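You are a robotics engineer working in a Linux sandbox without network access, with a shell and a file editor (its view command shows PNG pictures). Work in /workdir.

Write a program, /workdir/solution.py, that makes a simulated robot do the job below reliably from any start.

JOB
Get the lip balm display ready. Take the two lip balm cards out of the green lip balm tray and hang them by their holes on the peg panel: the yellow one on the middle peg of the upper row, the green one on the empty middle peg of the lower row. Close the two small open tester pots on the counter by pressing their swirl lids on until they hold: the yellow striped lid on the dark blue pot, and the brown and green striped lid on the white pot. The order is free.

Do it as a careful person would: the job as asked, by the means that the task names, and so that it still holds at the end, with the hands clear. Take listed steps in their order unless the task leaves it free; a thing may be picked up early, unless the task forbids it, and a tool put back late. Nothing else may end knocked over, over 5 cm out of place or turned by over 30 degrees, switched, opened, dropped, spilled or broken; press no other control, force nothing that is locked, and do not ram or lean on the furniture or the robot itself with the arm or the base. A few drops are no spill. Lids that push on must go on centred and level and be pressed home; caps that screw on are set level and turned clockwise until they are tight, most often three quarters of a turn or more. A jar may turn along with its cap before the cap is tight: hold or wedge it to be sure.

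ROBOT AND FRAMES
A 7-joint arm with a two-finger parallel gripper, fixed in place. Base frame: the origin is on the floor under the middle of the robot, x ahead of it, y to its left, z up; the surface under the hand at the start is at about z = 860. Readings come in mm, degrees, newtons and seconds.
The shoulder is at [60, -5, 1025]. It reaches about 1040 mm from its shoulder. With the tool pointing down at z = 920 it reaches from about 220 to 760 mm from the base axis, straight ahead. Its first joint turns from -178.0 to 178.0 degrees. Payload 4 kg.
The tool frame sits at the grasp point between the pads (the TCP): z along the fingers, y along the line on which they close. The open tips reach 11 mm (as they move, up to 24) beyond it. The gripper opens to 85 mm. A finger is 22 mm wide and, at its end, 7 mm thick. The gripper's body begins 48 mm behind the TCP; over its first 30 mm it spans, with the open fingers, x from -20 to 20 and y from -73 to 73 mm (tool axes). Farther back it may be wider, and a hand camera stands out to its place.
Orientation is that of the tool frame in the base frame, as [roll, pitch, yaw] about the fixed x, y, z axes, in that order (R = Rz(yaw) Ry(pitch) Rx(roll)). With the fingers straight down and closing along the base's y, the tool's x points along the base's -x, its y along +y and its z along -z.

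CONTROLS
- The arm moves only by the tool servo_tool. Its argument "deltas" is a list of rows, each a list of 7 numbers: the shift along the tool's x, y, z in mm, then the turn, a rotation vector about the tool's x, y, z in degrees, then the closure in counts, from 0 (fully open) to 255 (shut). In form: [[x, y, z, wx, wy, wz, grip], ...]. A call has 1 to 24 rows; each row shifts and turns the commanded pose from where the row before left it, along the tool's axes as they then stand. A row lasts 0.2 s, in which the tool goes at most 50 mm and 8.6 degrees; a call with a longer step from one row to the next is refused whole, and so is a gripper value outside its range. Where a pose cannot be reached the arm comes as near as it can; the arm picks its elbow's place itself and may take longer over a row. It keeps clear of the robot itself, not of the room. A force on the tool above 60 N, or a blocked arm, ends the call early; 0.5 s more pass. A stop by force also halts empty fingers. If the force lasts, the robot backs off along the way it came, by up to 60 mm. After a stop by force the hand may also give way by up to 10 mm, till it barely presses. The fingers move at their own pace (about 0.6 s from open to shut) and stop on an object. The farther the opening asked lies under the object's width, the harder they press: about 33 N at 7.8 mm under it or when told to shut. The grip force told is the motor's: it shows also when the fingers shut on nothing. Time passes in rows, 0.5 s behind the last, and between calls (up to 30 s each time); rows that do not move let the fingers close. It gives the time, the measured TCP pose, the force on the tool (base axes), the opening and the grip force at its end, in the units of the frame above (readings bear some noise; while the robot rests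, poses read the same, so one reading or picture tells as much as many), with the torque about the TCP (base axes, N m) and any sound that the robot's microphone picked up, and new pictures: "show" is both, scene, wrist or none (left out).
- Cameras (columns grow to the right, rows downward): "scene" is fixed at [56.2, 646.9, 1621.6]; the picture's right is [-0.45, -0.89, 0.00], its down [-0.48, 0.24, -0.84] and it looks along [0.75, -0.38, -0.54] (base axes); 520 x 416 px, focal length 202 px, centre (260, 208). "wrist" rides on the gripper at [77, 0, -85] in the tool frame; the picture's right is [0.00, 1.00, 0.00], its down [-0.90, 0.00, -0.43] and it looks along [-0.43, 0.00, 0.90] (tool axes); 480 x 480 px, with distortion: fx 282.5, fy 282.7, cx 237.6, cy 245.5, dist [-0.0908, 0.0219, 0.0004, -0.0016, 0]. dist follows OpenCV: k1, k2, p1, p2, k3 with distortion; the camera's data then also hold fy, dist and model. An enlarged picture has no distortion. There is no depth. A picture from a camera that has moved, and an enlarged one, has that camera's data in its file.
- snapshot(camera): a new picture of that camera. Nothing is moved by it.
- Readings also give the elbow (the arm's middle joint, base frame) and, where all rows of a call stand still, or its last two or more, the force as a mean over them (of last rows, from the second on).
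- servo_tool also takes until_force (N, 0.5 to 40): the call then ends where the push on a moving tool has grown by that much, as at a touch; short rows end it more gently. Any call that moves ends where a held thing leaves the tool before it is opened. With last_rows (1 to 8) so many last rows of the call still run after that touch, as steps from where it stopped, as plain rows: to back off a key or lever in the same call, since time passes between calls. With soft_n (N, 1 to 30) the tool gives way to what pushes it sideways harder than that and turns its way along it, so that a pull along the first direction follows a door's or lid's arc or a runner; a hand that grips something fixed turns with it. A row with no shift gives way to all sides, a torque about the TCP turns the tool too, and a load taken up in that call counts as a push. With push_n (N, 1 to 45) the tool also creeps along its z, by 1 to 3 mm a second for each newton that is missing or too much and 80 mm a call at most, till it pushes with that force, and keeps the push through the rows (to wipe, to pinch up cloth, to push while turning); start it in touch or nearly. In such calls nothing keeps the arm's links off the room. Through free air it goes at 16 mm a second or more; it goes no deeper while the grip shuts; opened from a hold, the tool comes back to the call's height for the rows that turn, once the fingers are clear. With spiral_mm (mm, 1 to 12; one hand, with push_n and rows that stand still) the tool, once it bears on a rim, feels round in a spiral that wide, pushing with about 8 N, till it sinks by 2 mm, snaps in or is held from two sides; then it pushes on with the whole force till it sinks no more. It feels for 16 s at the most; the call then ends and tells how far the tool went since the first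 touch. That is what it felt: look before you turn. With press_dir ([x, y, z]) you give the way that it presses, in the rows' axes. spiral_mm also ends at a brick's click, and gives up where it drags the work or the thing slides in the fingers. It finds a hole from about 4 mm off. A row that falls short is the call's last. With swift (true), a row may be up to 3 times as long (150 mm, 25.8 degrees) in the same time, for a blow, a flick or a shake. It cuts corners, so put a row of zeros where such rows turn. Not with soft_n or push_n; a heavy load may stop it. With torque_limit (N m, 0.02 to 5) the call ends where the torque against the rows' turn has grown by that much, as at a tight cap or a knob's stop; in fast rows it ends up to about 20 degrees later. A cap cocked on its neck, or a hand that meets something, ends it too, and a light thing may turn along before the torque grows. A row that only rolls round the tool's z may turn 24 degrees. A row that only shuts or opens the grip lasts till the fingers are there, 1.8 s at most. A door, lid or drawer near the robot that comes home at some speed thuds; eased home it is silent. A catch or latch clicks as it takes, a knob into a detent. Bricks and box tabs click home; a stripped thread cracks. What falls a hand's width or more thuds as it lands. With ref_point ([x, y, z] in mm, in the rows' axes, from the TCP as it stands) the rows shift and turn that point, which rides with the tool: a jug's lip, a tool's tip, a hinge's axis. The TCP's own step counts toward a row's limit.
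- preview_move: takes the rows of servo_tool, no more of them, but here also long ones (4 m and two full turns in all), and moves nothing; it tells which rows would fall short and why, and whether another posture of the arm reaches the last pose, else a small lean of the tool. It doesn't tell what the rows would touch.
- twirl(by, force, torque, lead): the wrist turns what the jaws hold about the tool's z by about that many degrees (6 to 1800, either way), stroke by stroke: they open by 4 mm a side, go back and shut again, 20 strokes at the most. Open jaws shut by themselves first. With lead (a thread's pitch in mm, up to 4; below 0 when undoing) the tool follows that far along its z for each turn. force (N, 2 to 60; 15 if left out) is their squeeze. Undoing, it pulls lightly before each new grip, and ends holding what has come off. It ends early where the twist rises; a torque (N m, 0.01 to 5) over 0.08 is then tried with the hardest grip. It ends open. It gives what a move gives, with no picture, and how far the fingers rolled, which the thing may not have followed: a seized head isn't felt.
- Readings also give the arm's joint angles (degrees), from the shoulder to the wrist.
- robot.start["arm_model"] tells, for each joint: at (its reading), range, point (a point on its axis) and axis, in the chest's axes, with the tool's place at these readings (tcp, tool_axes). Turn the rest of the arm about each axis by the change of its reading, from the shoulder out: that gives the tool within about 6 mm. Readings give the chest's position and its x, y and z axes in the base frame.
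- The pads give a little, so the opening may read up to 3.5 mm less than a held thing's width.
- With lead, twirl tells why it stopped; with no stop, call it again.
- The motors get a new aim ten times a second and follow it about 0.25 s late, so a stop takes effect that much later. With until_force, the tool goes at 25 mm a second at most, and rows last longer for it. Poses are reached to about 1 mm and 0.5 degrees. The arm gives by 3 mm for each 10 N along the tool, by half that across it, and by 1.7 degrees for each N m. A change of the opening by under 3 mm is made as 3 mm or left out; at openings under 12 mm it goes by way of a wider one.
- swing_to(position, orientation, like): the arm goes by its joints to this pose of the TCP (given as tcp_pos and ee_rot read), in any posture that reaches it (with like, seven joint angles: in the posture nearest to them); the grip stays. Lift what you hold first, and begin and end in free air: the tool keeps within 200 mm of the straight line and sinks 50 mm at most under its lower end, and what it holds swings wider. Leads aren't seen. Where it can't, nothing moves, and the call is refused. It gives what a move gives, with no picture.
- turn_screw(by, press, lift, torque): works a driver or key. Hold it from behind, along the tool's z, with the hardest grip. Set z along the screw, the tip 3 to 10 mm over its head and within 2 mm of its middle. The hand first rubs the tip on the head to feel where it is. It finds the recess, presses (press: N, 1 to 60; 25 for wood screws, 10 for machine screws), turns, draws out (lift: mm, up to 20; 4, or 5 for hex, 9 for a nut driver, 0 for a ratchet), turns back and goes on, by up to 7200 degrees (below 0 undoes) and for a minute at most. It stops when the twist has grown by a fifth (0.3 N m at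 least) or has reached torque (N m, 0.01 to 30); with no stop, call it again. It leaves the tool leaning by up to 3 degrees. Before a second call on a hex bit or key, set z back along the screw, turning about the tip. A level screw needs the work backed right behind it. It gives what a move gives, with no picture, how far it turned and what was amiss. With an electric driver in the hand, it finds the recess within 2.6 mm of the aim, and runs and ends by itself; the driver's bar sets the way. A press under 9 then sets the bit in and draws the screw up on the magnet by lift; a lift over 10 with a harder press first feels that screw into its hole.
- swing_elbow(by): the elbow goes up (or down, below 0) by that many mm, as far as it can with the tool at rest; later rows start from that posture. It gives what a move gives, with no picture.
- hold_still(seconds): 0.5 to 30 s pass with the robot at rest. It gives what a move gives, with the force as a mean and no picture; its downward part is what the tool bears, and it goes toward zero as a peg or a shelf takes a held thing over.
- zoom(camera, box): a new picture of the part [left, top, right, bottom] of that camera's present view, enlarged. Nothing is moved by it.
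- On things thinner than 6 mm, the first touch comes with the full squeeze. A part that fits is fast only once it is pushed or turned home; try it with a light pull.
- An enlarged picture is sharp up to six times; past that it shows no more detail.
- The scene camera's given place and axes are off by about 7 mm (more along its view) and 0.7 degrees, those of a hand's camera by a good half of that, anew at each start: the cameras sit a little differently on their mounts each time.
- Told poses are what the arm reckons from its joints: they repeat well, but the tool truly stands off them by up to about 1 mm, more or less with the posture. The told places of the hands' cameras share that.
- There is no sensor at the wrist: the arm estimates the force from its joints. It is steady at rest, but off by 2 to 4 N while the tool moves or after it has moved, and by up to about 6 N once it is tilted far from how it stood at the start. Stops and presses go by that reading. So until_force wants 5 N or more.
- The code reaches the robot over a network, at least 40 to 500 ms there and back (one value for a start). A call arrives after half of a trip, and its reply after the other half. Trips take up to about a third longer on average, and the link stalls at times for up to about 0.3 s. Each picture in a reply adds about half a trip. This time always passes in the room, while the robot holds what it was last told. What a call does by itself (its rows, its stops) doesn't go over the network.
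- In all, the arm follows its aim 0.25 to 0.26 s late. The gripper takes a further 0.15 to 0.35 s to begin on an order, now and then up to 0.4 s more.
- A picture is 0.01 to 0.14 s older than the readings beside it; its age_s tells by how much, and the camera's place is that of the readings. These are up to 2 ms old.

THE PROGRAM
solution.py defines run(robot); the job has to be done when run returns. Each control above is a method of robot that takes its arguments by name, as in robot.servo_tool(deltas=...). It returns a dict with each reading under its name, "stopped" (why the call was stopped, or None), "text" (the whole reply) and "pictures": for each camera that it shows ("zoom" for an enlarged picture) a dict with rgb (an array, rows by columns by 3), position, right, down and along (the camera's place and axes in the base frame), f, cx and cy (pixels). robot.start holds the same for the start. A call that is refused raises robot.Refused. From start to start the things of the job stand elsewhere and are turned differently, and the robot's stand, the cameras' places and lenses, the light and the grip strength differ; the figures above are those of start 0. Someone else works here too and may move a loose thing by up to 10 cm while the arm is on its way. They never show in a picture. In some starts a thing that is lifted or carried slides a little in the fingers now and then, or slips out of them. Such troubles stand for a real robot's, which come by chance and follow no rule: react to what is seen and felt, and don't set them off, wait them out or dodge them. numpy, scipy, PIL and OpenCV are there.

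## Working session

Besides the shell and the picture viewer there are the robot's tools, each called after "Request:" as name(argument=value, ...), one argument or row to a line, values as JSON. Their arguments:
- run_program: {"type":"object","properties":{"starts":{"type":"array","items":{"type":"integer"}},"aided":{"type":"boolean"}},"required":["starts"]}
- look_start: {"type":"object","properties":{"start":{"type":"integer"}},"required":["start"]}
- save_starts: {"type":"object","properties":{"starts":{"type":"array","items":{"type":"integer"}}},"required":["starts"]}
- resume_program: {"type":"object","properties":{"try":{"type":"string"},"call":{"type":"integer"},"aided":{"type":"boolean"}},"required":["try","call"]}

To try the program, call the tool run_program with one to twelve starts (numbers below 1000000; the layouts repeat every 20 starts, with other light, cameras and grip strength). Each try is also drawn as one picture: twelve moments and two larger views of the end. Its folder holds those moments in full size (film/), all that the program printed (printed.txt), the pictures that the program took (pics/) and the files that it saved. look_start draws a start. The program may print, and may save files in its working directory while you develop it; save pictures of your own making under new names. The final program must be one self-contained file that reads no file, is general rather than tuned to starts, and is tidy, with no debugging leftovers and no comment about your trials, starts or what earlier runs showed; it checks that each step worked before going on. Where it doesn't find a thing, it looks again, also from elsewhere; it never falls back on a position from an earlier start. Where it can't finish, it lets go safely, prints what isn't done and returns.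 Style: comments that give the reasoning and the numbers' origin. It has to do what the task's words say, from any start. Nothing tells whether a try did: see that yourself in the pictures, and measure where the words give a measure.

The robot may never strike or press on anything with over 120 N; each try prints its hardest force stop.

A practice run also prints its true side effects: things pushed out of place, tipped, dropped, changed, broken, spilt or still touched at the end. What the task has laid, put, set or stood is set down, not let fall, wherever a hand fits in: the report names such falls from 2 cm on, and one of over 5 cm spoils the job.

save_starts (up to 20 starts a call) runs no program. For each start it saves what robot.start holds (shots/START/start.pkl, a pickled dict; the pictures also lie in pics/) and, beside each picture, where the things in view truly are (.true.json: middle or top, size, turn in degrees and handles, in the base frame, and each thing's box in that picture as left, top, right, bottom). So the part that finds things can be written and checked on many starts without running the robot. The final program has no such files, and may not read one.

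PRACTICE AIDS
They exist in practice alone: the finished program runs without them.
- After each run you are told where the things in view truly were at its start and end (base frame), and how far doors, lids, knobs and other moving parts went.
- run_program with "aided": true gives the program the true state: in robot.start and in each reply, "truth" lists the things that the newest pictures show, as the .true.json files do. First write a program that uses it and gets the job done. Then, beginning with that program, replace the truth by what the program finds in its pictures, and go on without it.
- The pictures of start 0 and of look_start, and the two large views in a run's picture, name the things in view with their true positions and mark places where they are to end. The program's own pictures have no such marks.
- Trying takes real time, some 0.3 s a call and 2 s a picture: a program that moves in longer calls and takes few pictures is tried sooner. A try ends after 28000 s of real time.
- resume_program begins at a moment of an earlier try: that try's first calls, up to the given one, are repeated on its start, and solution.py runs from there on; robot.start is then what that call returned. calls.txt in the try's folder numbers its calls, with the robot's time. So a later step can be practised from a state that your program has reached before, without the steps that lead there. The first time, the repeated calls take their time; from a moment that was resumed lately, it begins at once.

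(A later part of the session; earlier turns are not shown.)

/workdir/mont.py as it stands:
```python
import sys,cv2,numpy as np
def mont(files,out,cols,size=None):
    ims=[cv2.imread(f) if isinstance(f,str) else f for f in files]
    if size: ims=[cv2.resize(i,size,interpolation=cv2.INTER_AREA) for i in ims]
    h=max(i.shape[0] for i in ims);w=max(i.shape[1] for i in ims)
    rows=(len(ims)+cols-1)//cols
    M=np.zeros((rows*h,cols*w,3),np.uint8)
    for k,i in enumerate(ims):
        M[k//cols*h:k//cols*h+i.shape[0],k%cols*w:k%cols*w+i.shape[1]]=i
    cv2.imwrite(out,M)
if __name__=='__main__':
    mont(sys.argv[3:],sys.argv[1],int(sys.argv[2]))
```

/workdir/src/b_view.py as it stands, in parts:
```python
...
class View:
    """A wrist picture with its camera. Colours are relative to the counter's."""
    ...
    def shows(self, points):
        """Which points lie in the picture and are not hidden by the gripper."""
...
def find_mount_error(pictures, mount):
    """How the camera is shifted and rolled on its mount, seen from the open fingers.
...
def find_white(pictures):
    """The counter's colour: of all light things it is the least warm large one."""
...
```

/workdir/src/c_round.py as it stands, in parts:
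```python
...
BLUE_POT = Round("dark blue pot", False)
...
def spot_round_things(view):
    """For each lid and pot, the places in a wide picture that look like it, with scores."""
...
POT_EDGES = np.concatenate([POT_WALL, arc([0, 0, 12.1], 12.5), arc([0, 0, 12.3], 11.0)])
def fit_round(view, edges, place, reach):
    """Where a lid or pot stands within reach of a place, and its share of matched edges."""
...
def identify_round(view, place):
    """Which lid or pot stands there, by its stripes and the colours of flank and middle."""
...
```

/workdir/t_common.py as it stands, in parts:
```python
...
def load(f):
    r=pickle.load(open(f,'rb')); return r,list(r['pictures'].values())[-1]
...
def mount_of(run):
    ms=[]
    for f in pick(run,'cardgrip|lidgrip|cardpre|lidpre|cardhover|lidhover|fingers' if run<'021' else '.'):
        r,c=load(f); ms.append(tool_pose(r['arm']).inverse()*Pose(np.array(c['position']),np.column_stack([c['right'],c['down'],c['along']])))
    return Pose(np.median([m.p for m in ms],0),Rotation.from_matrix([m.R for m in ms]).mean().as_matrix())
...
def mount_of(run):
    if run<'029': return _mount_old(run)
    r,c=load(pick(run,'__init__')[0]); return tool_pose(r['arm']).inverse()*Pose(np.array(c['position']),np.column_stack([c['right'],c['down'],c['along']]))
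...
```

Request:
run_program(
  starts=[206,207,208,209,210,211,212,213,214,215,216,217],
)

```text
start 206: the program ran to its end; ended at 228 s after 135 calls; force stops 0; side effects: none; picture: runs/056_start206/film.png
truly, at the start (base frame, mm): lemon lip balm middle [504.0, 337.0, 880.0], turned -89.0 degrees; upper middle peg top [918.0, 160.0, 1360.0], turned -90.0 degrees; mint lip balm middle [504.0, 235.0, 880.0], turned -89.0 degrees; lower middle peg top [895.0, 160.0, 1180.0], turned -90.0 degrees; lemon lip balm tester middle [239.0, 363.0, 866.0], turned 146.0 degrees; mint lip balm tester middle [395.0, 139.0, 866.0], turned 71.0 degrees; mint swirl lid middle [360.0, 0.0, 873.0], turned -90.0 degrees; price checker switch middle [506.0, -112.0, 899.0], turned to 12.0 degrees (shut -12.0, open 12.0); void key middle [506.0, -190.0, 898.0], slid to -0.0 (shut 0.0, open 3.0); clear key middle [506.0, -250.0, 898.0], slid to -0.0 (shut 0.0, open 3.0); lip balm tray middle [504.0, 230.0, 890.0], turned -90.0 degrees
truly, at the end (base frame, mm): lemon lip balm middle [881.0, 160.0, 1307.0], turned -90.0 degrees; upper middle peg top [918.0, 160.0, 1360.0], turned -90.0 degrees; mint lip balm middle [884.0, 160.0, 1127.0], turned -90.0 degrees; lower middle peg top [895.0, 160.0, 1180.0], turned -90.0 degrees; lemon lip balm tester middle [241.0, 364.0, 866.0], turned 146.0 degrees; mint lip balm tester middle [396.0, 139.0, 866.0], turned 71.0 degrees; price checker switch middle [506.0, -112.0, 899.0], turned to 12.0 degrees (shut -12.0, open 12.0); mint swirl lid middle [396.0, 139.0, 883.0], turned -82.0 degrees; void key middle [506.0, -190.0, 898.0], slid to -0.0 (shut 0.0, open 3.0); clear key middle [506.0, -250.0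, 898.0], slid to -0.0 (shut 0.0, open 3.0); lip balm tray middle [504.0, 230.0, 890.0], turned -90.0 degrees; returns bin middle [734.0, 60.0, 902.0], turned -90.0 degrees
truly, parts that move: price checker switch turns from -12 (shut) to 12 (open) degrees: 12 at the start, 12 to 12 on the way, 12 at the end; void key slides from 0 (shut) to 3 (open) mm: -0 at the start, -0 to -0 on the way, -0 at the end; clear key slides from 0 (shut) to 3 (open) mm: -0 at the start, -0 to -0 on the way, -0 at the end; print key slides from 0 (shut) to 3 (open) mm: -0 at the start, -0 to -0 on the way, -0 at the end; top stock chest drawer slides from 0 (shut) to 615 (open) mm: 0 at the start, 0 to 0 on the way, 0 at the end; second stock chest drawer slides from 0 (shut) to 615 (open) mm: 0 at the start, 0 to 0 on the way, 0 at the end; third stock chest drawer slides from 0 (shut) to 615 (open) mm: 0 at the start, 0 to 0 on the way, 0 at the end; left counter cupboard door turns from 0 (shut) to 108 (open) degrees: 0 at the start, 0 to 0 on the way, 0 at the end
Done: hang the yellow card.
Done: hang the green card.
Done: close the dark blue pot.
Done: close the white pot.

start 207: the program ran to its end; ended at 546 s after 341 calls; force stops 0; side effects: none; picture: runs/056_start207/film.png
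truly, at the start (base frame, mm): lemon lip balm middle [573.0, 337.0, 880.0], turned -89.0 degrees; upper middle peg top [868.0, 160.0, 1360.0], turned -90.0 degrees; mint lip balm middle [573.0, 235.0, 880.0], turned -89.0 degrees; lower middle peg top [845.0, 160.0, 1180.0], turned -90.0 degrees; lemon lip balm tester middle [335.0, 327.0, 866.0], turned 34.0 degrees; mint lip balm tester middle [335.0, 117.0, 866.0], turned 71.0 degrees; price checker switch middle [456.0, -112.0, 899.0], turned to 12.0 degrees (shut -12.0, open 12.0); void key middle [456.0, -190.0, 898.0], slid to -0.0 (shut 0.0, open 3.0); clear key middle [456.0, -250.0, 898.0], slid to -0.0 (shut 0.0, open 3.0); mint swirl lid middle [310.0, 0.0, 873.0], turned -90.0 degrees; mint lip balm middle [864.0, -60.0, 1307.0], turned -90.0 degrees; lip balm tray middle [573.0, 230.0, 890.0], turned -90.0 degrees; returns bin middle [803.0, 60.0, 902.0], turned -90.0 degrees; label printer lid middle [648.0, -450.0, 950.0], turned to -0.0 degrees (shut 0.0, open 110.0); print key middle [549.0, -485.0, 933.0], slid to -0.0 (shut 0.0, open 3.0); label printer middle [610.0, -450.0, 895.0], turned -90.0 degrees
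truly, at the end (base frame, mm): lemon lip balm middle [836.0, 161.0, 1307.0], turned -91.0 degrees; upper middle peg top [868.0, 160.0, 1360.0], turned -90.0 degrees; mint lip balm middle [832.0, 160.0, 1127.0], turned -91.0 degrees; lower middle peg top [845.0, 160.0, 1180.0], turned -90.0 degrees; lemon lip balm tester middle [333.0, 327.0, 866.0], turned 33.0 degrees; mint lip balm tester middle [335.0, 117.0, 866.0], turned 71.0 degrees; price checker switch middle [456.0, -112.0, 899.0], turned to 12.0 degrees (shut -12.0, open 12.0); void key middle [456.0, -190.0, 898.0], slid to -0.0 (shut 0.0, open 3.0); mint swirl lid middle [335.0, 117.0, 883.0], turned -68.0 degrees; clear key middle [456.0, -250.0, 898.0], slid to -0.0 (shut 0.0, open 3.0); lip balm tray middle [561.0, 232.0, 890.0], turned -89.0 degrees; mint lip balm middle [864.0, -60.0, 1307.0], turned -90.0 degrees
truly, parts that move: price checker switch turns from -12 (shut) to 12 (open) degrees: 12 at the start, 12 to 12 on the way, 12 at the end; void key slides from 0 (shut) to 3 (open) mm: -0 at the start, -0 to -0 on the way, -0 at the end; clear key slides from 0 (shut) to 3 (open) mm: -0 at the start, -0 to -0 on the way, -0 at the end; label printer lid turns from 0 (shut) to 110 (open) degrees: -0 at the start, -0 to -0 on the way, -0 at the end; print key slides from 0 (shut) to 3 (open) mm: -0 at the start, -0 to -0 on the way, -0 at the end; top stock chest drawer slides from 0 (shut) to 615 (open) mm: 0 at the start, 0 to 0 on the way, 0 at the end; second stock chest drawer slides from 0 (shut) to 615 (open) mm: 0 at the start, 0 to 0 on the way, 0 at the end; left counter cupboard door turns from 0 (shut) to 108 (open) degrees: 0 at the start, 0 to 0 on the way, 0 at the end
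yellow card: it slipped out of the fingers
Done: hang the yellow card.
green card: its peg was not found
green card: its peg was not found
green card: its peg was not found
green card: it does not hang on its peg
green card: it was not seen in the fingers
Done: hang the green card.
Done: close the dark blue pot.
Done: close the white pot.

start 208: the program ran to its end; ended at 215 s after 134 calls; force stops 0; side effects: none; picture: runs/056_start208/film.png
truly, at the start (base frame, mm): lemon lip balm middle [641.0, -52.0, 880.0], turned -134.0 degrees; upper middle peg top [762.0, -465.0, 1360.0], turned -135.0 degrees; mint lip balm middle [569.0, -124.0, 880.0], turned -134.0 degrees; lower middle peg top [746.0, -449.0, 1180.0], turned -135.0 degrees; lemon lip balm tester middle [485.0, -31.0, 866.0], turned 176.0 degrees; mint lip balm tester middle [404.0, -120.0, 866.0], turned 96.0 degrees; lemon swirl lid middle [523.0, 85.0, 873.0], turned -135.0 degrees; mint swirl lid middle [255.0, -184.0, 873.0], turned -135.0 degrees; lip balm tray middle [566.0, -127.0, 890.0], turned -135.0 degrees
truly, at the end (base frame, mm): lemon lip balm middle [737.0, -441.0, 1307.0], turned -134.0 degrees; upper middle peg top [762.0, -465.0, 1360.0], turned -135.0 degrees; mint lip balm middle [743.0, -446.0, 1127.0], turned -136.0 degrees; lower middle peg top [746.0, -449.0, 1180.0], turned -135.0 degrees; mint lip balm tester middle [404.0, -122.0, 866.0], turned 96.0 degrees; lemon swirl lid middle [485.0, -32.0, 883.0], turned -179.0 degrees; mint swirl lid middle [404.0, -122.0, 883.0], turned -126.0 degrees; lip balm tray middle [566.0, -127.0, 890.0], turned -135.0 degrees
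truly, parts that move: price checker switch turns from -12 (shut) to 12 (open) degrees: 12 at the start, 12 to 12 on the way, 12 at the end; void key slides from 0 (shut) to 3 (open) mm: -0 at the start, -0 to -0 on the way, -0 at the end; clear key slides from 0 (shut) to 3 (open) mm: -0 at the start, -0 to -0 on the way, -0 at the end
Done: hang the yellow card.
Done: hang the green card.
Done: close the dark blue pot.
Done: close the white pot.

start 209: the program ran to its end; ended at 270 s after 163 calls; force stops 0; side effects: none; picture: runs/056_start209/film.png
truly, at the start (base frame, mm): lemon lip balm middle [428.0, 337.0, 880.0], turned -89.0 degrees; upper middle peg top [868.0, 160.0, 1360.0], turned -90.0 degrees; mint lip balm middle [428.0, 235.0, 880.0], turned -89.0 degrees; lower middle peg top [845.0, 160.0, 1180.0], turned -90.0 degrees; mint lip balm tester middle [313.0, 115.0, 866.0], turned 26.0 degrees; price checker switch middle [456.0, -112.0, 899.0], turned to 12.0 degrees (shut -12.0, open 12.0); mint swirl lid middle [310.0, 0.0, 873.0], turned -90.0 degrees; void key middle [456.0, -190.0, 898.0], slid to -0.0 (shut 0.0, open 3.0); clear key middle [456.0, -250.0, 898.0], slid to -0.0 (shut 0.0, open 3.0); lip balm tray middle [428.0, 230.0, 890.0], turned -90.0 degrees; returns bin middle [658.0, 60.0, 902.0], turned -90.0 degrees
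truly, at the end (base frame, mm): lemon lip balm middle [828.0, 160.0, 1307.0], turned -90.0 degrees; upper middle peg top [868.0, 160.0, 1360.0], turned -90.0 degrees; mint lip balm middle [833.0, 160.0, 1127.0], turned -90.0 degrees; lower middle peg top [845.0, 160.0, 1180.0], turned -90.0 degrees; mint lip balm tester middle [312.0, 114.0, 866.0], turned 28.0 degrees; price checker switch middle [456.0, -112.0, 899.0], turned to 12.0 degrees (shut -12.0, open 12.0); void key middle [456.0, -190.0, 898.0], slid to -0.0 (shut 0.0, open 3.0); mint swirl lid middle [312.0, 114.0, 883.0], turned -80.0 degrees; returns bin middle [658.0, 60.0, 902.0], turned -90.0 degrees; clear key middle [456.0, -250.0, 898.0], slid to -0.0 (shut 0.0, open 3.0); lip balm tray middle [428.0, 230.0, 890.0], turned -90.0 degrees
truly, parts that move: price checker switch turns from -12 (shut) to 12 (open) degrees: 12 at the start, 12 to 12 on the way, 12 at the end; void key slides from 0 (shut) to 3 (open) mm: -0 at the start, -0 to -0 on the way, -0 at the end; clear key slides from 0 (shut) to 3 (open) mm: -0 at the start, -0 to -0 on the way, -0 at the end; print key slides from 0 (shut) to 3 (open) mm: -0 at the start, -0 to -0 on the way, -0 at the end; label printer lid turns from 0 (shut) to 110 (open) degrees: -0 at the start, -0 to -0 on the way, -0 at the end; second stock chest drawer slides from 0 (shut) to 615 (open) mm: 0 at the start, 0 to 0 on the way, 0 at the end; third stock chest drawer slides from 0 (shut) to 615 (open) mm: 0 at the start, 0 to 0 on the way, 0 at the end; left counter cupboard door turns from 0 (shut) to 108 (open) degrees: 0 at the start, 0 to 0 on the way, 0 at the end
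yellow card: it slipped out of the fingers
Done: hang the yellow card.
Done: hang the green card.
Done: close the dark blue pot.
Done: close the white pot.

start 210: the program ran to its end; ended at 230 s after 135 calls; force stops 0; side effects: none; picture: runs/056_start210/film.png
truly, at the start (base frame, mm): lemon lip balm middle [434.0, 337.0, 880.0], turned -89.0 degrees; upper middle peg top [868.0, 160.0, 1360.0], turned -90.0 degrees; mint lip balm middle [434.0, 235.0, 880.0], turned -89.0 degrees; lower middle peg top [845.0, 160.0, 1180.0], turned -90.0 degrees; lemon lip balm tester middle [216.0, 285.0, 866.0], turned -167.0 degrees; mint lip balm tester middle [220.0, 167.0, 866.0], turned -5.0 degrees; price checker switch middle [456.0, -112.0, 899.0], turned to 12.0 degrees (shut -12.0, open 12.0); mint swirl lid middle [310.0, 0.0, 873.0], turned -90.0 degrees; void key middle [456.0, -190.0, 898.0], slid to -0.0 (shut 0.0, open 3.0); clear key middle [456.0, -250.0, 898.0], slid to -0.0 (shut 0.0, open 3.0); lip balm tray middle [434.0, 230.0, 890.0], turned -90.0 degrees; returns bin middle [664.0, 60.0, 902.0], turned -90.0 degrees
truly, at the end (base frame, mm): lemon lip balm middle [835.0, 160.0, 1307.0], turned -87.0 degrees; upper middle peg top [868.0, 160.0, 1360.0], turned -90.0 degrees; mint lip balm middle [842.0, 160.0, 1127.0], turned -90.0 degrees; lower middle peg top [845.0, 160.0, 1180.0], turned -90.0 degrees; mint lip balm tester middle [220.0, 168.0, 866.0], turned -5.0 degrees; price checker switch middle [456.0, -112.0, 899.0], turned to 12.0 degrees (shut -12.0, open 12.0); void key middle [456.0, -190.0, 898.0], slid to -0.0 (shut 0.0, open 3.0); returns bin middle [664.0, 60.0, 902.0], turned -90.0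 degrees; clear key middle [456.0, -250.0, 898.0], slid to -0.0 (shut 0.0, open 3.0); lip balm tray middle [434.0, 230.0, 890.0], turned -90.0 degrees; mint lip balm middle [864.0, -60.0, 1307.0], turned -90.0 degrees; mint swirl lid middle [220.0, 168.0, 883.0], turned -44.0 degrees
truly, parts that move: price checker switch turns from -12 (shut) to 12 (open) degrees: 12 at the start, 12 to 12 on the way, 12 at the end; void key slides from 0 (shut) to 3 (open) mm: -0 at the start, -0 to -0 on the way, -0 at the end; clear key slides from 0 (shut) to 3 (open) mm: -0 at the start, -0 to -0 on the way, -0 at the end; label printer lid turns from 0 (shut) to 110 (open) degrees: -0 at the start, -0 to -0 on the way, -0 at the end; print key slides from 0 (shut) to 3 (open) mm: -0 at the start, -0 to -0 on the way, -0 at the end; top stock chest drawer slides from 0 (shut) to 615 (open) mm: 0 at the start, 0 to 0 on the way, 0 at the end; second stock chest drawer slides from 0 (shut) to 615 (open) mm: 0 at the start, 0 to 0 on the way, 0 at the end; third stock chest drawer slides from 0 (shut) to 615 (open) mm: 0 at the start, 0 to 0 on the way, 0 at the end
Done: hang the yellow card.
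Done: hang the green card.
Done: close the dark blue pot.
Done: close the white pot.

start 211: the program ran to its end; ended at 201 s after 140 calls; force stops 0; side effects: none; picture: runs/056_start211/film.png
truly, at the start (base frame, mm): lemon lip balm middle [527.0, 387.0, 880.0], turned -89.0 degrees; upper middle peg top [868.0, 210.0, 1360.0], turned -90.0 degrees; mint lip balm middle [527.0, 285.0, 880.0], turned -89.0 degrees; lower middle peg top [845.0, 210.0, 1180.0], turned -90.0 degrees; lemon lip balm tester middle [383.0, 398.0, 866.0], turned 70.0 degrees; mint lip balm tester middle [399.0, 114.0, 866.0], turned 42.0 degrees; price checker switch middle [456.0, -62.0, 899.0], turned to 12.0 degrees (shut -12.0, open 12.0); void key middle [456.0, -140.0, 898.0], slid to -0.0 (shut 0.0, open 3.0); mint swirl lid middle [310.0, 50.0, 873.0], turned -90.0 degrees; clear key middle [456.0, -200.0, 898.0], slid to -0.0 (shut 0.0, open 3.0); lip balm tray middle [527.0, 280.0, 890.0], turned -90.0 degrees
truly, at the end (base frame, mm): lemon lip balm middle [833.0, 210.0, 1307.0], turned -91.0 degrees; upper middle peg top [868.0, 210.0, 1360.0], turned -90.0 degrees; mint lip balm middle [835.0, 210.0, 1127.0], turned -90.0 degrees; lower middle peg top [845.0, 210.0, 1180.0], turned -90.0 degrees; lemon lip balm tester middle [383.0, 399.0, 866.0], turned 70.0 degrees; mint lip balm tester middle [400.0, 116.0, 866.0], turned 41.0 degrees; price checker switch middle [456.0, -62.0, 899.0], turned to 12.0 degrees (shut -12.0, open 12.0); void key middle [456.0, -140.0, 898.0], slid to -0.0 (shut 0.0, open 3.0); mint swirl lid middle [400.0, 116.0, 883.0], turned -84.0 degrees; clear key middle [456.0, -200.0, 898.0], slid to -0.0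 (shut 0.0, open 3.0); mint lip balm middle [864.0, -10.0, 1307.0], turned -90.0 degrees; lip balm tray middle [527.0, 280.0, 890.0], turned -90.0 degrees
truly, parts that move: price checker switch turns from -12 (shut) to 12 (open) degrees: 12 at the start, 12 to 12 on the way, 12 at the end; void key slides from 0 (shut) to 3 (open) mm: -0 at the start, -0 to -0 on the way, -0 at the end; clear key slides from 0 (shut) to 3 (open) mm: -0 at the start, -0 to -0 on the way, -0 at the end; label printer lid turns from 0 (shut) to 110 (open) degrees: -0 at the start, -0 to -0 on the way, -0 at the end; print key slides from 0 (shut) to 3 (open) mm: -0 at the start, -0 to -0 on the way, -0 at the end; top stock chest drawer slides from 0 (shut) to 615 (open) mm: 0 at the start, 0 to 0 on the way, 0 at the end; second stock chest drawer slides from 0 (shut) to 615 (open) mm: 0 at the start, 0 to 0 on the way, 0 at the end; left counter cupboard door turns from 0 (shut) to 108 (open) degrees: 0 at the start, 0 to 0 on the way, 0 at the end
Done: hang the yellow card.
Done: hang the green card.
Done: close the dark blue pot.
Done: close the white pot.

start 212: the program ran to its end; ended at 339 s after 171 calls; force stops 0; side effects: none; picture: runs/056_start212/film.png
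truly, at the start (base frame, mm): lemon lip balm middle [549.0, -72.0, 880.0], turned -134.0 degrees; upper middle peg top [727.0, -501.0, 1360.0], turned -135.0 degrees; mint lip balm middle [477.0, -144.0, 880.0], turned -134.0 degrees; lower middle peg top [711.0, -484.0, 1180.0], turned -135.0 degrees; lemon lip balm tester middle [320.0, -3.0, 866.0], turned 19.0 degrees; mint lip balm tester middle [294.0, -71.0, 866.0], turned 55.0 degrees; lemon swirl lid middle [488.0, 49.0, 873.0], turned -135.0 degrees; lip balm tray middle [473.0, -148.0, 890.0], turned -135.0 degrees; mint swirl lid middle [219.0, -219.0, 873.0], turned -135.0 degrees
truly, at the end (base frame, mm): lemon lip balm middle [702.0, -476.0, 1307.0], turned -134.0 degrees; upper middle peg top [727.0, -501.0, 1360.0], turned -135.0 degrees; mint lip balm middle [707.0, -481.0, 1127.0], turned -136.0 degrees; lower middle peg top [711.0, -484.0, 1180.0], turned -135.0 degrees; lemon lip balm tester middle [320.0, -3.0, 866.0], turned 19.0 degrees; mint lip balm tester middle [295.0, -70.0, 866.0], turned 55.0 degrees; lemon swirl lid middle [488.0, 49.0, 873.0], turned -135.0 degrees; lip balm tray middle [473.0, -148.0, 890.0], turned -135.0 degrees; mint swirl lid middle [295.0, -70.0, 883.0], turned -97.0 degrees; sealed pencil tin middle [882.0, -4.0, 1185.0], turned -141.0 degrees
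truly, parts that move: price checker switch turns from -12 (shut) to 12 (open) degrees: 12 at the start, 12 to 12 on the way, 12 at the end; void key slides from 0 (shut) to 3 (open) mm: -0 at the start, -0 to -0 on the way, -0 at the end; top stock chest drawer slides from 0 (shut) to 615 (open) mm: 0 at the start, 0 to 0 on the way, 0 at the end; second stock chest drawer slides from 0 (shut) to 615 (open) mm: 0 at the start, 0 to 0 on the way, 0 at the end; third stock chest drawer slides from 0 (shut) to 615 (open) mm: 0 at the start, 0 to 0 on the way, 0 at the end; clear key slides from 0 (shut) to 3 (open) mm: -0 at the start, -0 to -0 on the way, -0 at the end; left counter cupboard door turns from 0 (shut) to 108 (open) degrees: 0 at the start, 0 to 0 on the way, 0 at the end
Done: hang the yellow card.
Done: hang the green card.
yellow lid: the dark blue pot was not found
Not done: close the dark blue pot (the dark blue pot was not found).
brown and green lid: the lid slid in the fingers
Done: close the white pot.

start 213: the program ran to its end; ended at 222 s after 145 calls; force stops 0; side effects: none; picture: runs/056_start213/film.png
truly, at the start (base frame, mm): lemon lip balm middle [578.0, 287.0, 880.0], turned -89.0 degrees; upper middle peg top [868.0, 110.0, 1360.0], turned -90.0 degrees; mint lip balm middle [578.0, 185.0, 880.0], turned -89.0 degrees; lower middle peg top [845.0, 110.0, 1180.0], turned -90.0 degrees; lemon lip balm tester middle [200.0, 211.0, 866.0], turned -123.0 degrees; mint lip balm tester middle [216.0, 9.0, 866.0], turned 40.0 degrees; price checker switch middle [456.0, -162.0, 899.0], turned to 12.0 degrees (shut -12.0, open 12.0); void key middle [456.0, -240.0, 898.0], slid to -0.0 (shut 0.0, open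 3.0); clear key middle [456.0, -300.0, 898.0], slid to -0.0 (shut 0.0, open 3.0); mint swirl lid middle [310.0, -50.0, 873.0], turned -90.0 degrees; lip balm tray middle [578.0, 180.0, 890.0], turned -90.0 degrees; mint lip balm middle [864.0, -110.0, 1307.0], turned -90.0 degrees; returns bin middle [808.0, 10.0, 902.0], turned -90.0 degrees
truly, at the end (base frame, mm): lemon lip balm middle [832.0, 110.0, 1307.0], turned -88.0 degrees; upper middle peg top [868.0, 110.0, 1360.0], turned -90.0 degrees; mint lip balm middle [836.0, 110.0, 1127.0], turned -89.0 degrees; lower middle peg top [845.0, 110.0, 1180.0], turned -90.0 degrees; lemon lip balm tester middle [200.0, 211.0, 866.0], turned -123.0 degrees; mint lip balm tester middle [216.0, 8.0, 866.0], turned 41.0 degrees; price checker switch middle [456.0, -162.0, 899.0], turned to 12.0 degrees (shut -12.0, open 12.0); void key middle [456.0, -240.0, 898.0], slid to -0.0 (shut 0.0, open 3.0); lip balm tray middle [578.0, 180.0, 890.0], turned -90.0 degrees; mint swirl lid middle [216.0, 8.0, 883.0], turned -75.0 degrees; clear key middle [456.0, -300.0, 898.0], slid to -0.0 (shut 0.0, open 3.0); mint lip balm middle [864.0, -110.0, 1307.0], turned -90.0 degrees
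truly, parts that move: price checker switch turns from -12 (shut) to 12 (open) degrees: 12 at the start, 12 to 12 on the way, 12 at the end; void key slides from 0 (shut) to 3 (open) mm: -0 at the start, -0 to -0 on the way, -0 at the end; clear key slides from 0 (shut) to 3 (open) mm: -0 at the start, -0 to -0 on the way, -0 at the end; top stock chest drawer slides from 0 (shut) to 615 (open) mm: 0 at the start, 0 to 0 on the way, 0 at the end; second stock chest drawer slides from 0 (shut) to 615 (open) mm: 0 at the start, 0 to 0 on the way, 0 at the end; left counter cupboard door turns from 0 (shut) to 108 (open) degrees: 0 at the start, 0 to 0 on the way, 0 at the end
Done: hang the yellow card.
Done: hang the green card.
Done: close the dark blue pot.
Done: close the white pot.

start 214: the program ran to its end; ended at 270 s after 174 calls; force stops 0; side effects: none; picture: runs/056_start214/film.png
truly, at the start (base frame, mm): lemon lip balm middle [660.0, 337.0, 880.0], turned -89.0 degrees; upper middle peg top [918.0, 160.0, 1360.0], turned -90.0 degrees; mint lip balm middle [660.0, 235.0, 880.0], turned -89.0 degrees; lower middle peg top [895.0, 160.0, 1180.0], turned -90.0 degrees; lemon lip balm tester middle [301.0, 263.0, 866.0], turned 142.0 degrees; mint lip balm tester middle [379.0, 111.0, 866.0], turned -123.0 degrees; price checker switch middle [506.0, -112.0, 899.0], turned to 12.0 degrees (shut -12.0, open 12.0); void key middle [506.0, -190.0, 898.0], slid to -0.0 (shut 0.0, open 3.0); clear key middle [506.0, -250.0, 898.0], slid to -0.0 (shut 0.0, open 3.0); mint swirl lid middle [360.0, 0.0, 873.0], turned -90.0 degrees; lip balm tray middle [660.0, 230.0, 890.0], turned -90.0 degrees
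truly, at the end (base frame, mm): lemon lip balm middle [881.0, 160.0, 1307.0], turned -90.0 degrees; upper middle peg top [918.0, 160.0, 1360.0], turned -90.0 degrees; mint lip balm middle [885.0, 161.0, 1127.0], turned -91.0 degrees; lower middle peg top [895.0, 160.0, 1180.0], turned -90.0 degrees; lemon lip balm tester middle [301.0, 264.0, 866.0], turned 133.0 degrees; mint lip balm tester middle [379.0, 112.0, 866.0], turned -123.0 degrees; price checker switch middle [506.0, -112.0, 899.0], turned to 12.0 degrees (shut -12.0, open 12.0); mint swirl lid middle [379.0, 112.0, 883.0], turned -71.0 degrees; void key middle [506.0, -190.0, 898.0], slid to -0.0 (shut 0.0, open 3.0); clear key middle [506.0, -250.0, 898.0], slid to -0.0 (shut 0.0, open 3.0); lemon swirl lid middle [301.0, 264.0, 883.0], turned -96.0 degrees
truly, parts that move: price checker switch turns from -12 (shut) to 12 (open) degrees: 12 at the start, 12 to 12 on the way, 12 at the end; void key slides from 0 (shut) to 3 (open) mm: -0 at the start, -0 to -0 on the way, -0 at the end; clear key slides from 0 (shut) to 3 (open) mm: -0 at the start, -0 to -0 on the way, -0 at the end; print key slides from 0 (shut) to 3 (open) mm: -0 at the start, -0 to -0 on the way, -0 at the end
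Done: hang the yellow card.
green card: it slipped out of the fingers
Done: hang the green card.
yellow lid: it slipped out of the fingers
Done: close the dark blue pot.
Done: close the white pot.

start 215: the program ran to its end; ended at 305 s after 172 calls; force stops 0; side effects: none; picture: runs/056_start215/film.png
truly, at the start (base frame, mm): lemon lip balm middle [430.0, 337.0, 880.0], turned -89.0 degrees; upper middle peg top [868.0, 160.0, 1360.0], turned -90.0 degrees; mint lip balm middle [430.0, 235.0, 880.0], turned -89.0 degrees; lower middle peg top [845.0, 160.0, 1180.0], turned -90.0 degrees; lemon lip balm tester middle [288.0, 225.0, 866.0], turned -114.0 degrees; mint lip balm tester middle [313.0, 83.0, 866.0], turned -154.0 degrees; price checker switch middle [456.0, -112.0, 899.0], turned to 12.0 degrees (shut -12.0, open 12.0); mint swirl lid middle [310.0, 0.0, 873.0], turned -90.0 degrees; void key middle [456.0, -190.0, 898.0], slid to -0.0 (shut 0.0, open 3.0); clear key middle [456.0, -250.0, 898.0], slid to -0.0 (shut 0.0, open 3.0); lip balm tray middle [430.0, 230.0, 890.0], turned -90.0 degrees; returns bin middle [660.0, 60.0, 902.0], turned -90.0 degrees
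truly, at the end (base frame, mm): lemon lip balm middle [832.0, 160.0, 1307.0], turned -91.0 degrees; upper middle peg top [868.0, 160.0, 1360.0], turned -90.0 degrees; mint lip balm middle [840.0, 160.0, 1127.0], turned -91.0 degrees; lower middle peg top [845.0, 160.0, 1180.0], turned -90.0 degrees; mint lip balm tester middle [308.0, 88.0, 866.0], turned -154.0 degrees; price checker switch middle [456.0, -112.0, 899.0], turned to 12.0 degrees (shut -12.0, open 12.0); void key middle [456.0, -190.0, 898.0], slid to -0.0 (shut 0.0, open 3.0); mint swirl lid middle [307.0, 107.0, 880.0], turned -53.0 degrees; returns bin middle [660.0, 60.0, 902.0], turned -90.0 degrees; clear key middle [456.0, -250.0, 898.0], slid to -0.0 (shut 0.0, open 3.0); lip balm tray middle [430.0, 230.0, 890.0], turned -90.0 degrees; mint lip balm middle [864.0, -60.0, 1307.0], turned -90.0 degrees; lemon swirl lid middle [288.0, 226.0, 883.0], turned -59.0 degrees
truly, parts that move: price checker switch turns from -12 (shut) to 12 (open) degrees: 12 at the start, 12 to 12 on the way, 12 at the end; void key slides from 0 (shut) to 3 (open) mm: -0 at the start, -0 to -0 on the way, -0 at the end; clear key slides from 0 (shut) to 3 (open) mm: -0 at the start, -0 to -0 on the way, -0 at the end; label printer lid turns from 0 (shut) to 110 (open) degrees: -0 at the start, -0 to -0 on the way, -0 at the end; print key slides from 0 (shut) to 3 (open) mm: -0 at the start, -0 to -0 on the way, -0 at the end; top stock chest drawer slides from 0 (shut) to 615 (open) mm: 0 at the start, 0 to 0 on the way, 0 at the end; second stock chest drawer slides from 0 (shut) to 615 (open) mm: 0 at the start, 0 to 0 on the way, 0 at the end; third stock chest drawer slides from 0 (shut) to 615 (open) mm: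 0 at the start, 0 to 0 on the way, 0 at the end
Done: hang the yellow card.
Done: hang the green card.
Done: close the dark blue pot.
brown and green lid: something was in the fingers' way
brown and green lid: the white pot was not found
Not done: close the white pot (the white pot was not found).

start 216: the program ran to its end; ended at 202 s after 135 calls; force stops 0; side effects: none; picture: runs/056_start216/film.png
truly, at the start (base frame, mm): lemon lip balm middle [567.0, 337.0, 880.0], turned -89.0 degrees; upper middle peg top [918.0, 160.0, 1360.0], turned -90.0 degrees; mint lip balm middle [567.0, 235.0, 880.0], turned -89.0 degrees; lower middle peg top [895.0, 160.0, 1180.0], turned -90.0 degrees; lemon lip balm tester middle [434.0, 253.0, 866.0], turned -163.0 degrees; mint lip balm tester middle [395.0, 64.0, 866.0], turned -61.0 degrees; price checker switch middle [506.0, -112.0, 899.0], turned to 12.0 degrees (shut -12.0, open 12.0); void key middle [506.0, -190.0, 898.0], slid to -0.0 (shut 0.0, open 3.0); clear key middle [506.0, -250.0, 898.0], slid to -0.0 (shut 0.0, open 3.0); mint swirl lid middle [360.0, 0.0, 873.0], turned -90.0 degrees; lip balm tray middle [567.0, 230.0, 890.0], turned -90.0 degrees; returns bin middle [797.0, 60.0, 902.0], turned -90.0 degrees
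truly, at the end (base frame, mm): lemon lip balm middle [881.0, 160.0, 1307.0], turned -90.0 degrees; upper middle peg top [918.0, 160.0, 1360.0], turned -90.0 degrees; mint lip balm middle [887.0, 160.0, 1127.0], turned -90.0 degrees; lower middle peg top [895.0, 160.0, 1180.0], turned -90.0 degrees; lemon lip balm tester middle [433.0, 253.0, 866.0], turned -163.0 degrees; mint lip balm tester middle [397.0, 65.0, 866.0], turned -61.0 degrees; price checker switch middle [506.0, -112.0, 899.0], turned to 12.0 degrees (shut -12.0, open 12.0); mint swirl lid middle [397.0, 65.0, 883.0], turned -64.0 degrees; void key middle [506.0, -190.0, 898.0], slid to -0.0 (shut 0.0, open 3.0); clear key middle [506.0, -250.0, 898.0], slid to -0.0 (shut 0.0, open 3.0); lemon swirl lid middle [433.0, 253.0, 883.0], turned -107.0 degrees; lip balm tray middle [567.0, 230.0, 890.0], turned -90.0 degrees
truly, parts that move: price checker switch turns from -12 (shut) to 12 (open) degrees: 12 at the start, 12 to 12 on the way, 12 at the end; void key slides from 0 (shut) to 3 (open) mm: -0 at the start, -0 to -0 on the way, -0 at the end; clear key slides from 0 (shut) to 3 (open) mm: -0 at the start, -0 to -0 on the way, -0 at the end; print key slides from 0 (shut) to 3 (open) mm: -0 at the start, -0 to -0 on the way, -0 at the end; third stock chest drawer slides from 0 (shut) to 615 (open) mm: 0 at the start, 0 to 0 on the way, 0 at the end
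Done: hang the yellow card.
Done: hang the green card.
Done: close the dark blue pot.
Done: close the white pot.

start 217: the program ran to its end; ended at 309 s after 167 calls; force stops 0; side effects: none; picture: runs/056_start217/film.png
truly, at the start (base frame, mm): lemon lip balm middle [540.0, 320.0, 880.0], turned -89.0 degrees; upper middle peg top [918.0, 110.0, 1360.0], turned -90.0 degrees; mint lip balm middle [540.0, 218.0, 880.0], turned -89.0 degrees; lower middle peg top [895.0, 110.0, 1180.0], turned -90.0 degrees; lemon lip balm tester middle [284.0, 219.0, 866.0], turned 121.0 degrees; mint lip balm tester middle [360.0, 30.0, 866.0], turned -88.0 degrees; price checker switch middle [506.0, -162.0, 899.0], turned to 12.0 degrees (shut -12.0, open 12.0); void key middle [506.0, -240.0, 898.0], slid to -0.0 (shut 0.0, open 3.0); mint swirl lid middle [360.0, -50.0, 873.0], turned -90.0 degrees; clear key middle [506.0, -300.0, 898.0], slid to -0.0 (shut 0.0, open 3.0); returns bin middle [770.0, 43.0, 902.0], turned -90.0 degrees; lip balm tray middle [540.0, 213.0, 890.0], turned -90.0 degrees
truly, at the end (base frame, mm): lemon lip balm middle [888.0, 110.0, 1307.0], turned -89.0 degrees; upper middle peg top [918.0, 110.0, 1360.0], turned -90.0 degrees; mint lip balm middle [534.0, 249.0, 880.0], turned -90.0 degrees; lower middle peg top [895.0, 110.0, 1180.0], turned -90.0 degrees; lemon lip balm tester middle [285.0, 220.0, 866.0], turned 121.0 degrees; mint lip balm tester middle [360.0, 30.0, 866.0], turned -88.0 degrees; mint swirl lid middle [360.0, 30.0, 883.0], turned -119.0 degrees; price checker switch middle [506.0, -162.0, 899.0], turned to 12.0 degrees (shut -12.0, open 12.0); void key middle [506.0, -240.0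, 898.0], slid to -0.0 (shut 0.0, open 3.0); lip balm tray middle [541.0, 215.0, 890.0], turned -90.0 degrees; lemon swirl lid middle [285.0, 220.0, 883.0], turned -93.0 degrees; clear key middle [506.0, -300.0, 898.0], slid to -0.0 (shut 0.0, open 3.0)
truly, parts that move: price checker switch turns from -12 (shut) to 12 (open) degrees: 12 at the start, 12 to 12 on the way, 12 at the end; void key slides from 0 (shut) to 3 (open) mm: -0 at the start, -0 to -0 on the way, -0 at the end; clear key slides from 0 (shut) to 3 (open) mm: -0 at the start, -0 to -0 on the way, -0 at the end; top stock chest drawer slides from 0 (shut) to 615 (open) mm: 0 at the start, 0 to 0 on the way, 0 at the end; second stock chest drawer slides from 0 (shut) to 615 (open) mm: 0 at the start, 0 to 0 on the way, 0 at the end; left counter cupboard door turns from 0 (shut) to 108 (open) degrees: 0 at the start, 0 to 0 on the way, 0 at the end
Done: hang the yellow card.
green card: it was not where it had been seen
green card: it was not where it had been seen
green card: it was not where it had been seen
green card: it was not where it had been seen
green card: it was not where it had been seen
green card: it was not where it had been seen
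Not done: hang the green card (it was not where it had been seen).
yellow lid: the arm did not get through (out of reach)
Done: close the dark blue pot.
Done: close the white pot.
```

```bash
cd /workdir && ls runs/056_start212 runs/056_start212/pics | head -30; sed -n 1,5p runs/056_start212/calls.txt | cut -c1-250; ls runs/056_start212/pics | wc -l; cat show.py
```

```text
runs/056_start212:
calls.txt
film
film.png
pics
printed.txt
solution.py

runs/056_start212/pics:
000_scene.json
000_scene.png
000_wrist.json
000_wrist.png
004_wrist.json
004_wrist.png
006_wrist.json
006_wrist.png
009_wrist.json
009_wrist.png
012_wrist.json
012_wrist.png
014_wrist.json
014_wrist.png
017_zoom.json
017_zoom.png
019_zoom.json
019_zoom.png
021_zoom.json
021_zoom.png
024_wrist.json
1 0.9 s servo_tool
2 9.3 s swing_to
3 9.8 s snapshot
4 13.0 s swing_to
5 13.5 s snapshot
134
import sys
exec(open('t_common.py').read())
# usage: show.py cols size run:regex[:slice] ...
ims=[]
for a in sys.argv[3:]:
    run,pat,*sl=a.split(':',2)
    fs=pick(run,pat)
    if sl: fs=[fs[i] for i in eval(sl[0])] if sl[0][0]=='[' else eval('fs[%s]'%sl[0]); fs=[fs] if isinstance(fs,str) else fs
    for f in fs:
        im=load(f)[1]['rgb'][...,::-1].copy(); cv2.putText(im,run[9:]+' '+os.path.basename(f)[:-4],(4,470),0,.7,(0,0,255),2); ims.append(im)
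mont(ims,'v/a.png',int(sys.argv[1]),(int(sys.argv[2]),)*2)
```

View /workdir/runs/056_start212/film.png

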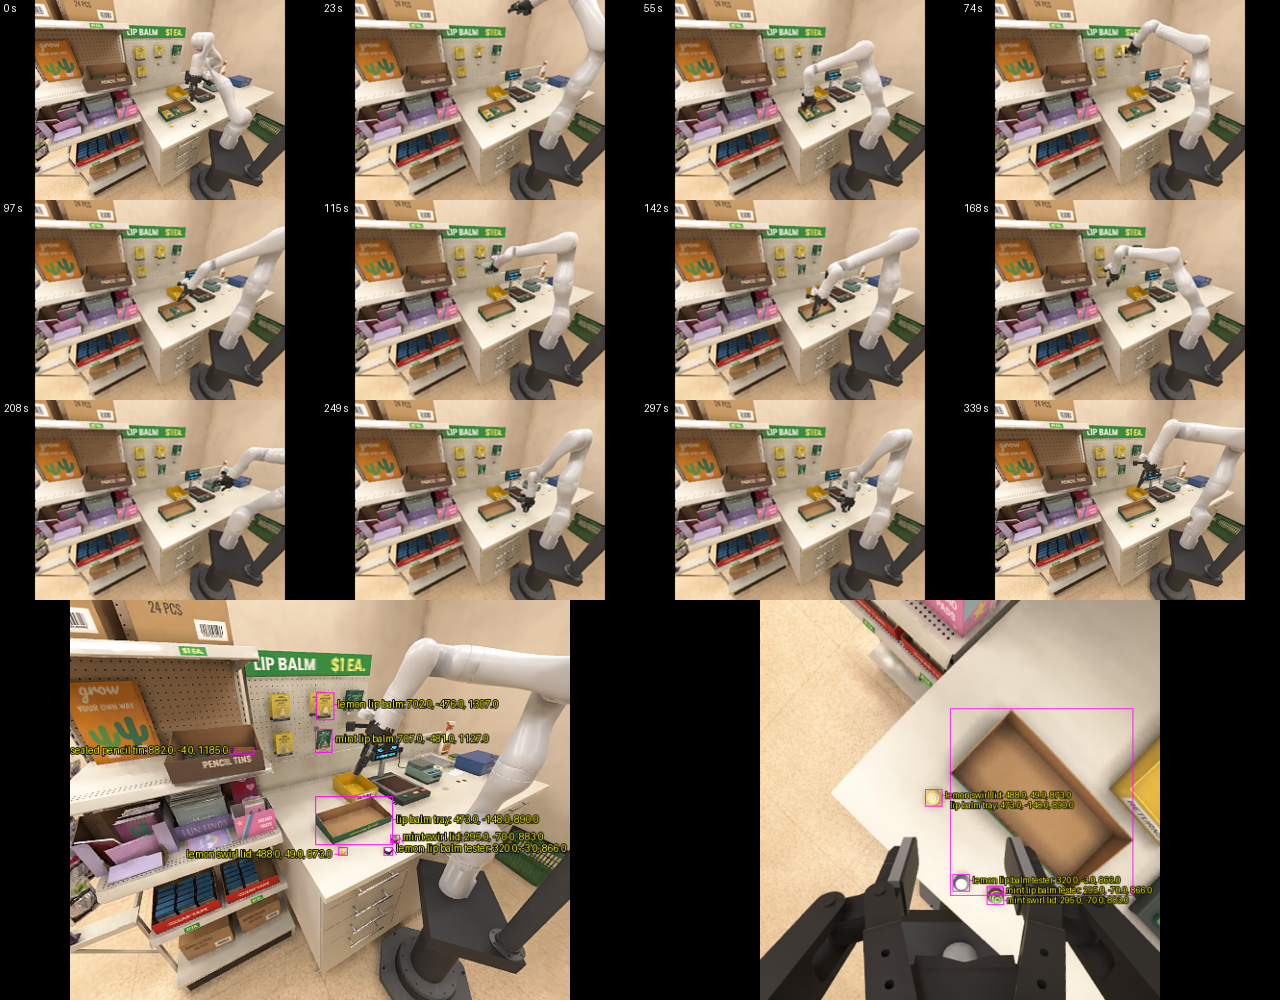

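```bash
cd /workdir && cat t_common.py; cat runs/056_start212/pics/004_wrist.json | head -c 900; echo; cat runs/056_start212/pics/017_zoom.json | head -c 900; echo; ls runs/056_start212/pics/*.png | xargs -n1 basename | tr '\n' ' '; sed -n 60,125p runs/056_start212/calls.txt | awk '{printf "%s:%s ",$1,$4}'
```

```text
import glob,pickle,os,re
for f in sorted(glob.glob('src/[a-i]_*.py')): exec(compile(open(f).read(),f,'exec'))
np.set_printoptions(precision=2,suppress=True,linewidth=200)
from mont import mont
def pick(run,pat):
    return [f for f in sorted(glob.glob(f'runs/{run}/*.pkl'),key=lambda f:int(re.match(r'\d*',os.path.basename(f))[0] or 0)) if re.search(pat,os.path.basename(f))]
def load(f):
    r=pickle.load(open(f,'rb')); return r,list(r['pictures'].values())[-1]
RUNS=[os.path.basename(r) for r in sorted(glob.glob('runs/020_*'))]+['015_start%d'%i for i in (1,2,8,18)]
def mount_of(run):
    ms=[]
    for f in pick(run,'cardgrip|lidgrip|cardpre|lidpre|cardhover|lidhover|fingers' if run<'021' else '.'):
        r,c=load(f); ms.append(tool_pose(r['arm']).inverse()*Pose(np.array(c['position']),np.column_stack([c['right'],c['down'],c['along']])))
    return Pose(np.median([m.p for m in ms],0),Rotation.from_matrix([m.R for m in ms]).mean().as_matrix())
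def truth(r,name,low=True):
    return [t for t in r['truth'] if t['name']==name and (t.get('centre',t.get('top'))[2]<1000 or not low)]
def draw(v,*pts,gain=200,size=None):
    im=np.clip(v.rgb*gain,0,255).astype(np.uint8)[:,:,::-1].copy(); k=1
    if size: k=size/im.shape[0]; im=cv2.resize(im,None,fx=k,fy=k,interpolation=cv2.INTER_CUBIC if k>1 else cv2.INTER_AREA)
    for P,col in zip(pts,((0,0,255),(255,0,0),(0,255,255),(255,0,255))):
        P=np.array(P); P=P[:,0] if P.ndim==3 else P
        for u,w in (v.pixels(P)+.5)*k-.5: cv2.circle(im,(int(round(u*4)),int(round(w*4))),5,col,-1,cv2.LINE_AA,2)
    return im
_c={}
def cal(run):
    if run not in _c:
        m=mount_of(run); pics=[load(f)[1] for f in pick(run,'survey|_run')[:3]]
        w=find_white(pics) if 'find_white' in globals() else 200.
        _c[run]=(m,find_mount_error(pics,m),w)
    return _c[run]
def V(run,f):
    r,c=load(f); return r,View(c,*cal(run),r['arm']['grip_width'])
_mount_old=mount_of
def mount_of(run):
    if run<'029': return _mount_old(run)
    r,c=load(pick(run,'__init__')[0]); return tool_pose(r['arm']).inverse()*Pose(np.array(c['position']),np.column_stack([c['right'],c['down'],c['along']]))
def cal(run):
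    if run not in _c:
        m=mount_of(run); pics=[load(f)[1] for f in pick(run,'survey|_run|__init__')[:3]]
        _c[run]=(m,find_mount_error(pics,m),find_white(pics))
    return _c[run]
{"position": [407.5, -243.5, 1325.9], "right": [-0.5742, -0.8187, -0.0006], "down": [-0.8169, 0.573, 0.0653], "along": [-0.0532, 0.038, -0.9978], "f": 282.5, "cx": 237.6, "cy": 245.5, "fy": 282.7, "dist": [-0.0908, 0.0219, 0.0004, -0.0016, 0], "model": "radial", "age_s": 0.038}
{"position": [593.8, -404.4, 1436.5], "right": [-0.7147, -0.6995, 0.0009], "down": [-0.6087, 0.6212, -0.4937], "along": [0.3447, -0.3533, -0.8697], "f": 878.4, "cx": 497.3, "cy": 587.3, "age_s": 0.025}
000_scene.png 000_wrist.png 004_wrist.png 006_wrist.png 009_wrist.png 012_wrist.png 014_wrist.png 017_zoom.png 019_zoom.png 021_zoom.png 024_wrist.png 028_wrist.png 030_wrist.png 038_wrist.png 040_wrist.png 043_wrist.png 045_wrist.png 050_wrist.png 053_zoom.png 055_zoom.png 057_zoom.png 060_wrist.png 064_wrist.png 066_wrist.png 074_wrist.png 076_wrist.png 081_wrist.png 085_wrist.png 086_zoom.png 090_wrist.png 091_zoom.png 094_wrist.png 095_zoom.png 098_wrist.png 099_zoom.png 103_wrist.png 106_wrist.png 108_wrist.png 110_wrist.png 113_wrist.png 114_zoom.png 116_wrist.png 117_zoom.png 121_wrist.png 123_wrist.png 125_wrist.png 128_wrist.png 130_wrist.png 131_zoom.png 136_wrist.png 137_zoom.png 140_wrist.png 141_zoom.png 144_zoom.png 146_zoom.png 149_zoom.png 152_zoom.png 155_zoom.png 166_wrist.png 167_zoom.png 170_wrist.png 171_zoom.png 174_zoom.png 177_zoom.png 179_zoom.png 182_zoom.png 198_zoom.png 60:servo_tool 61:snapshot 62:servo_tool 63:servo_tool 64:servo_tool 65:snapshot 66:swing_elbow 67:servo_tool 68:snapshot 69:zoom 70:swing_elbow 71:servo_tool 72:snapshot 73:zoom 74:servo_tool 75:snapshot 76:zoom 77:swing_elbow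 78:servo_tool 79:snapshot 80:zoom 81:servo_tool 82:servo_tool 83:snapshot 84:servo_tool 85:snapshot 86:servo_tool 87:snapshot 88:servo_tool 89:snapshot 90:servo_tool 91:snapshot 92:zoom 93:servo_tool 94:snapshot 95:zoom 96:servo_tool 97:servo_tool 98:snapshot 99:servo_tool 100:snapshot 101:servo_tool 102:snapshot 103:servo_tool 104:snapshot 105:servo_tool 106:snapshot 107:zoom 108:servo_tool 109:servo_tool 110:servo_tool 111:snapshot 112:zoom 113:servo_tool 114:snapshot 115:zoom 116:servo_tool 117:servo_tool 118:zoom 119:servo_tool 120:zoom 121:servo_tool 122:zoom 123:servo_tool 124:servo_tool 125:zoom 
```

```bash
cd /workdir && cat > tp.py <<'E'
# loader for the pics/ of runs of the clean build
exec(open('t_common.py').read())
import json
from PIL import Image
def P(run,n):
    f=glob.glob(f'runs/{run}/pics/{n:03d}_[wz]*.png')[0]; d=json.load(open(f[:-4]+'.json')); d['rgb']=np.array(Image.open(f).convert('RGB')); return d
def nums(run,kind='[wz]'): return sorted(int(os.path.basename(f)[:3]) for f in glob.glob(f'runs/{run}/pics/*_{kind}*.png'))
MOUNT=mount_of('055_start100')
_k={}
def W(run,n,opening=85):
    if run not in _k:
        pics=[P(run,i) for i in nums(run)[1:4]]; _k[run]=(MOUNT,find_mount_error(pics,MOUNT),find_white(pics))
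    return View(P(run,n),*_k[run],opening)
def sheet(run,ns,cols,size):
    ims=[]
    for n in ns:
        im=P(run,n)['rgb'][...,::-1].copy(); cv2.putText(im,f'{run[9:]} {n}',(4,im.shape[0]-10),0,.8,(0,0,255),2); ims.append(im)
    mont(ims,'v/a.png',cols,(size,size))
E
cat > u1.py <<'E'
exec(open('tp.py').read())
run='056_start212'; true=np.array([320,-3,860.])
for n in [4,6,9,90,94,98,103,106,108,110,113,116,121,123,125,128,130]:
    v=W(run,n); s=spot_round_things(v)[BLUE_POT]
    print(n,v.shows(true),[(round(a,2),p[:2].round().tolist()) for a,p in s[:4]])
for n in [91,95,99,114,117,131]:
    v=W(run,n,np.inf); 
    if v.shows(true):
        p,sup=fit_round(v,POT_EDGES,true,12); print(n,p,sup,identify_round(v,p))
sheet(run,[4,6,90,91,94,95,98,99,113,114,116,117],4,360)
E
python u1.py
```

```text
4 True [(0.2, [320.0, -7.0])]
6 True [(0.12, [325.0, -1.0]), (0.1, [489.0, 49.0])]
9 False []
90 True [(0.41, [322.0, -2.0])]
94 False [(0.04, [489.0, 51.0])]
98 True [(0.4, [322.0, -5.0])]
103 False []
106 False []
108 True [(0.22, [324.0, -1.0]), (0.09, [490.0, 51.0])]
110 False []
113 True [(0.44, [321.0, -2.0])]
116 False [(0.03, [488.0, 52.0])]
121 False []
123 False [(0.06, [938.0, 63.0])]
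125 True [(0.39, [323.0, -4.0])]
128 False []
130 True [(0.46, [320.0, -2.0])]
91 [319.76  -2.66 860.  ] 0.8541666666666666 Round(name='brown and green lid', is_lid=True)
99 [319.57  -3.13 860.  ] 0.9513888888888888 Round(name='brown and green lid', is_lid=True)
114 [319.75  -2.99 860.  ] 0.8680555555555556 Round(name='brown and green lid', is_lid=True)
131 [319.84  -2.85 860.  ] 0.8680555555555556 Round(name='brown and green lid', is_lid=True)
```

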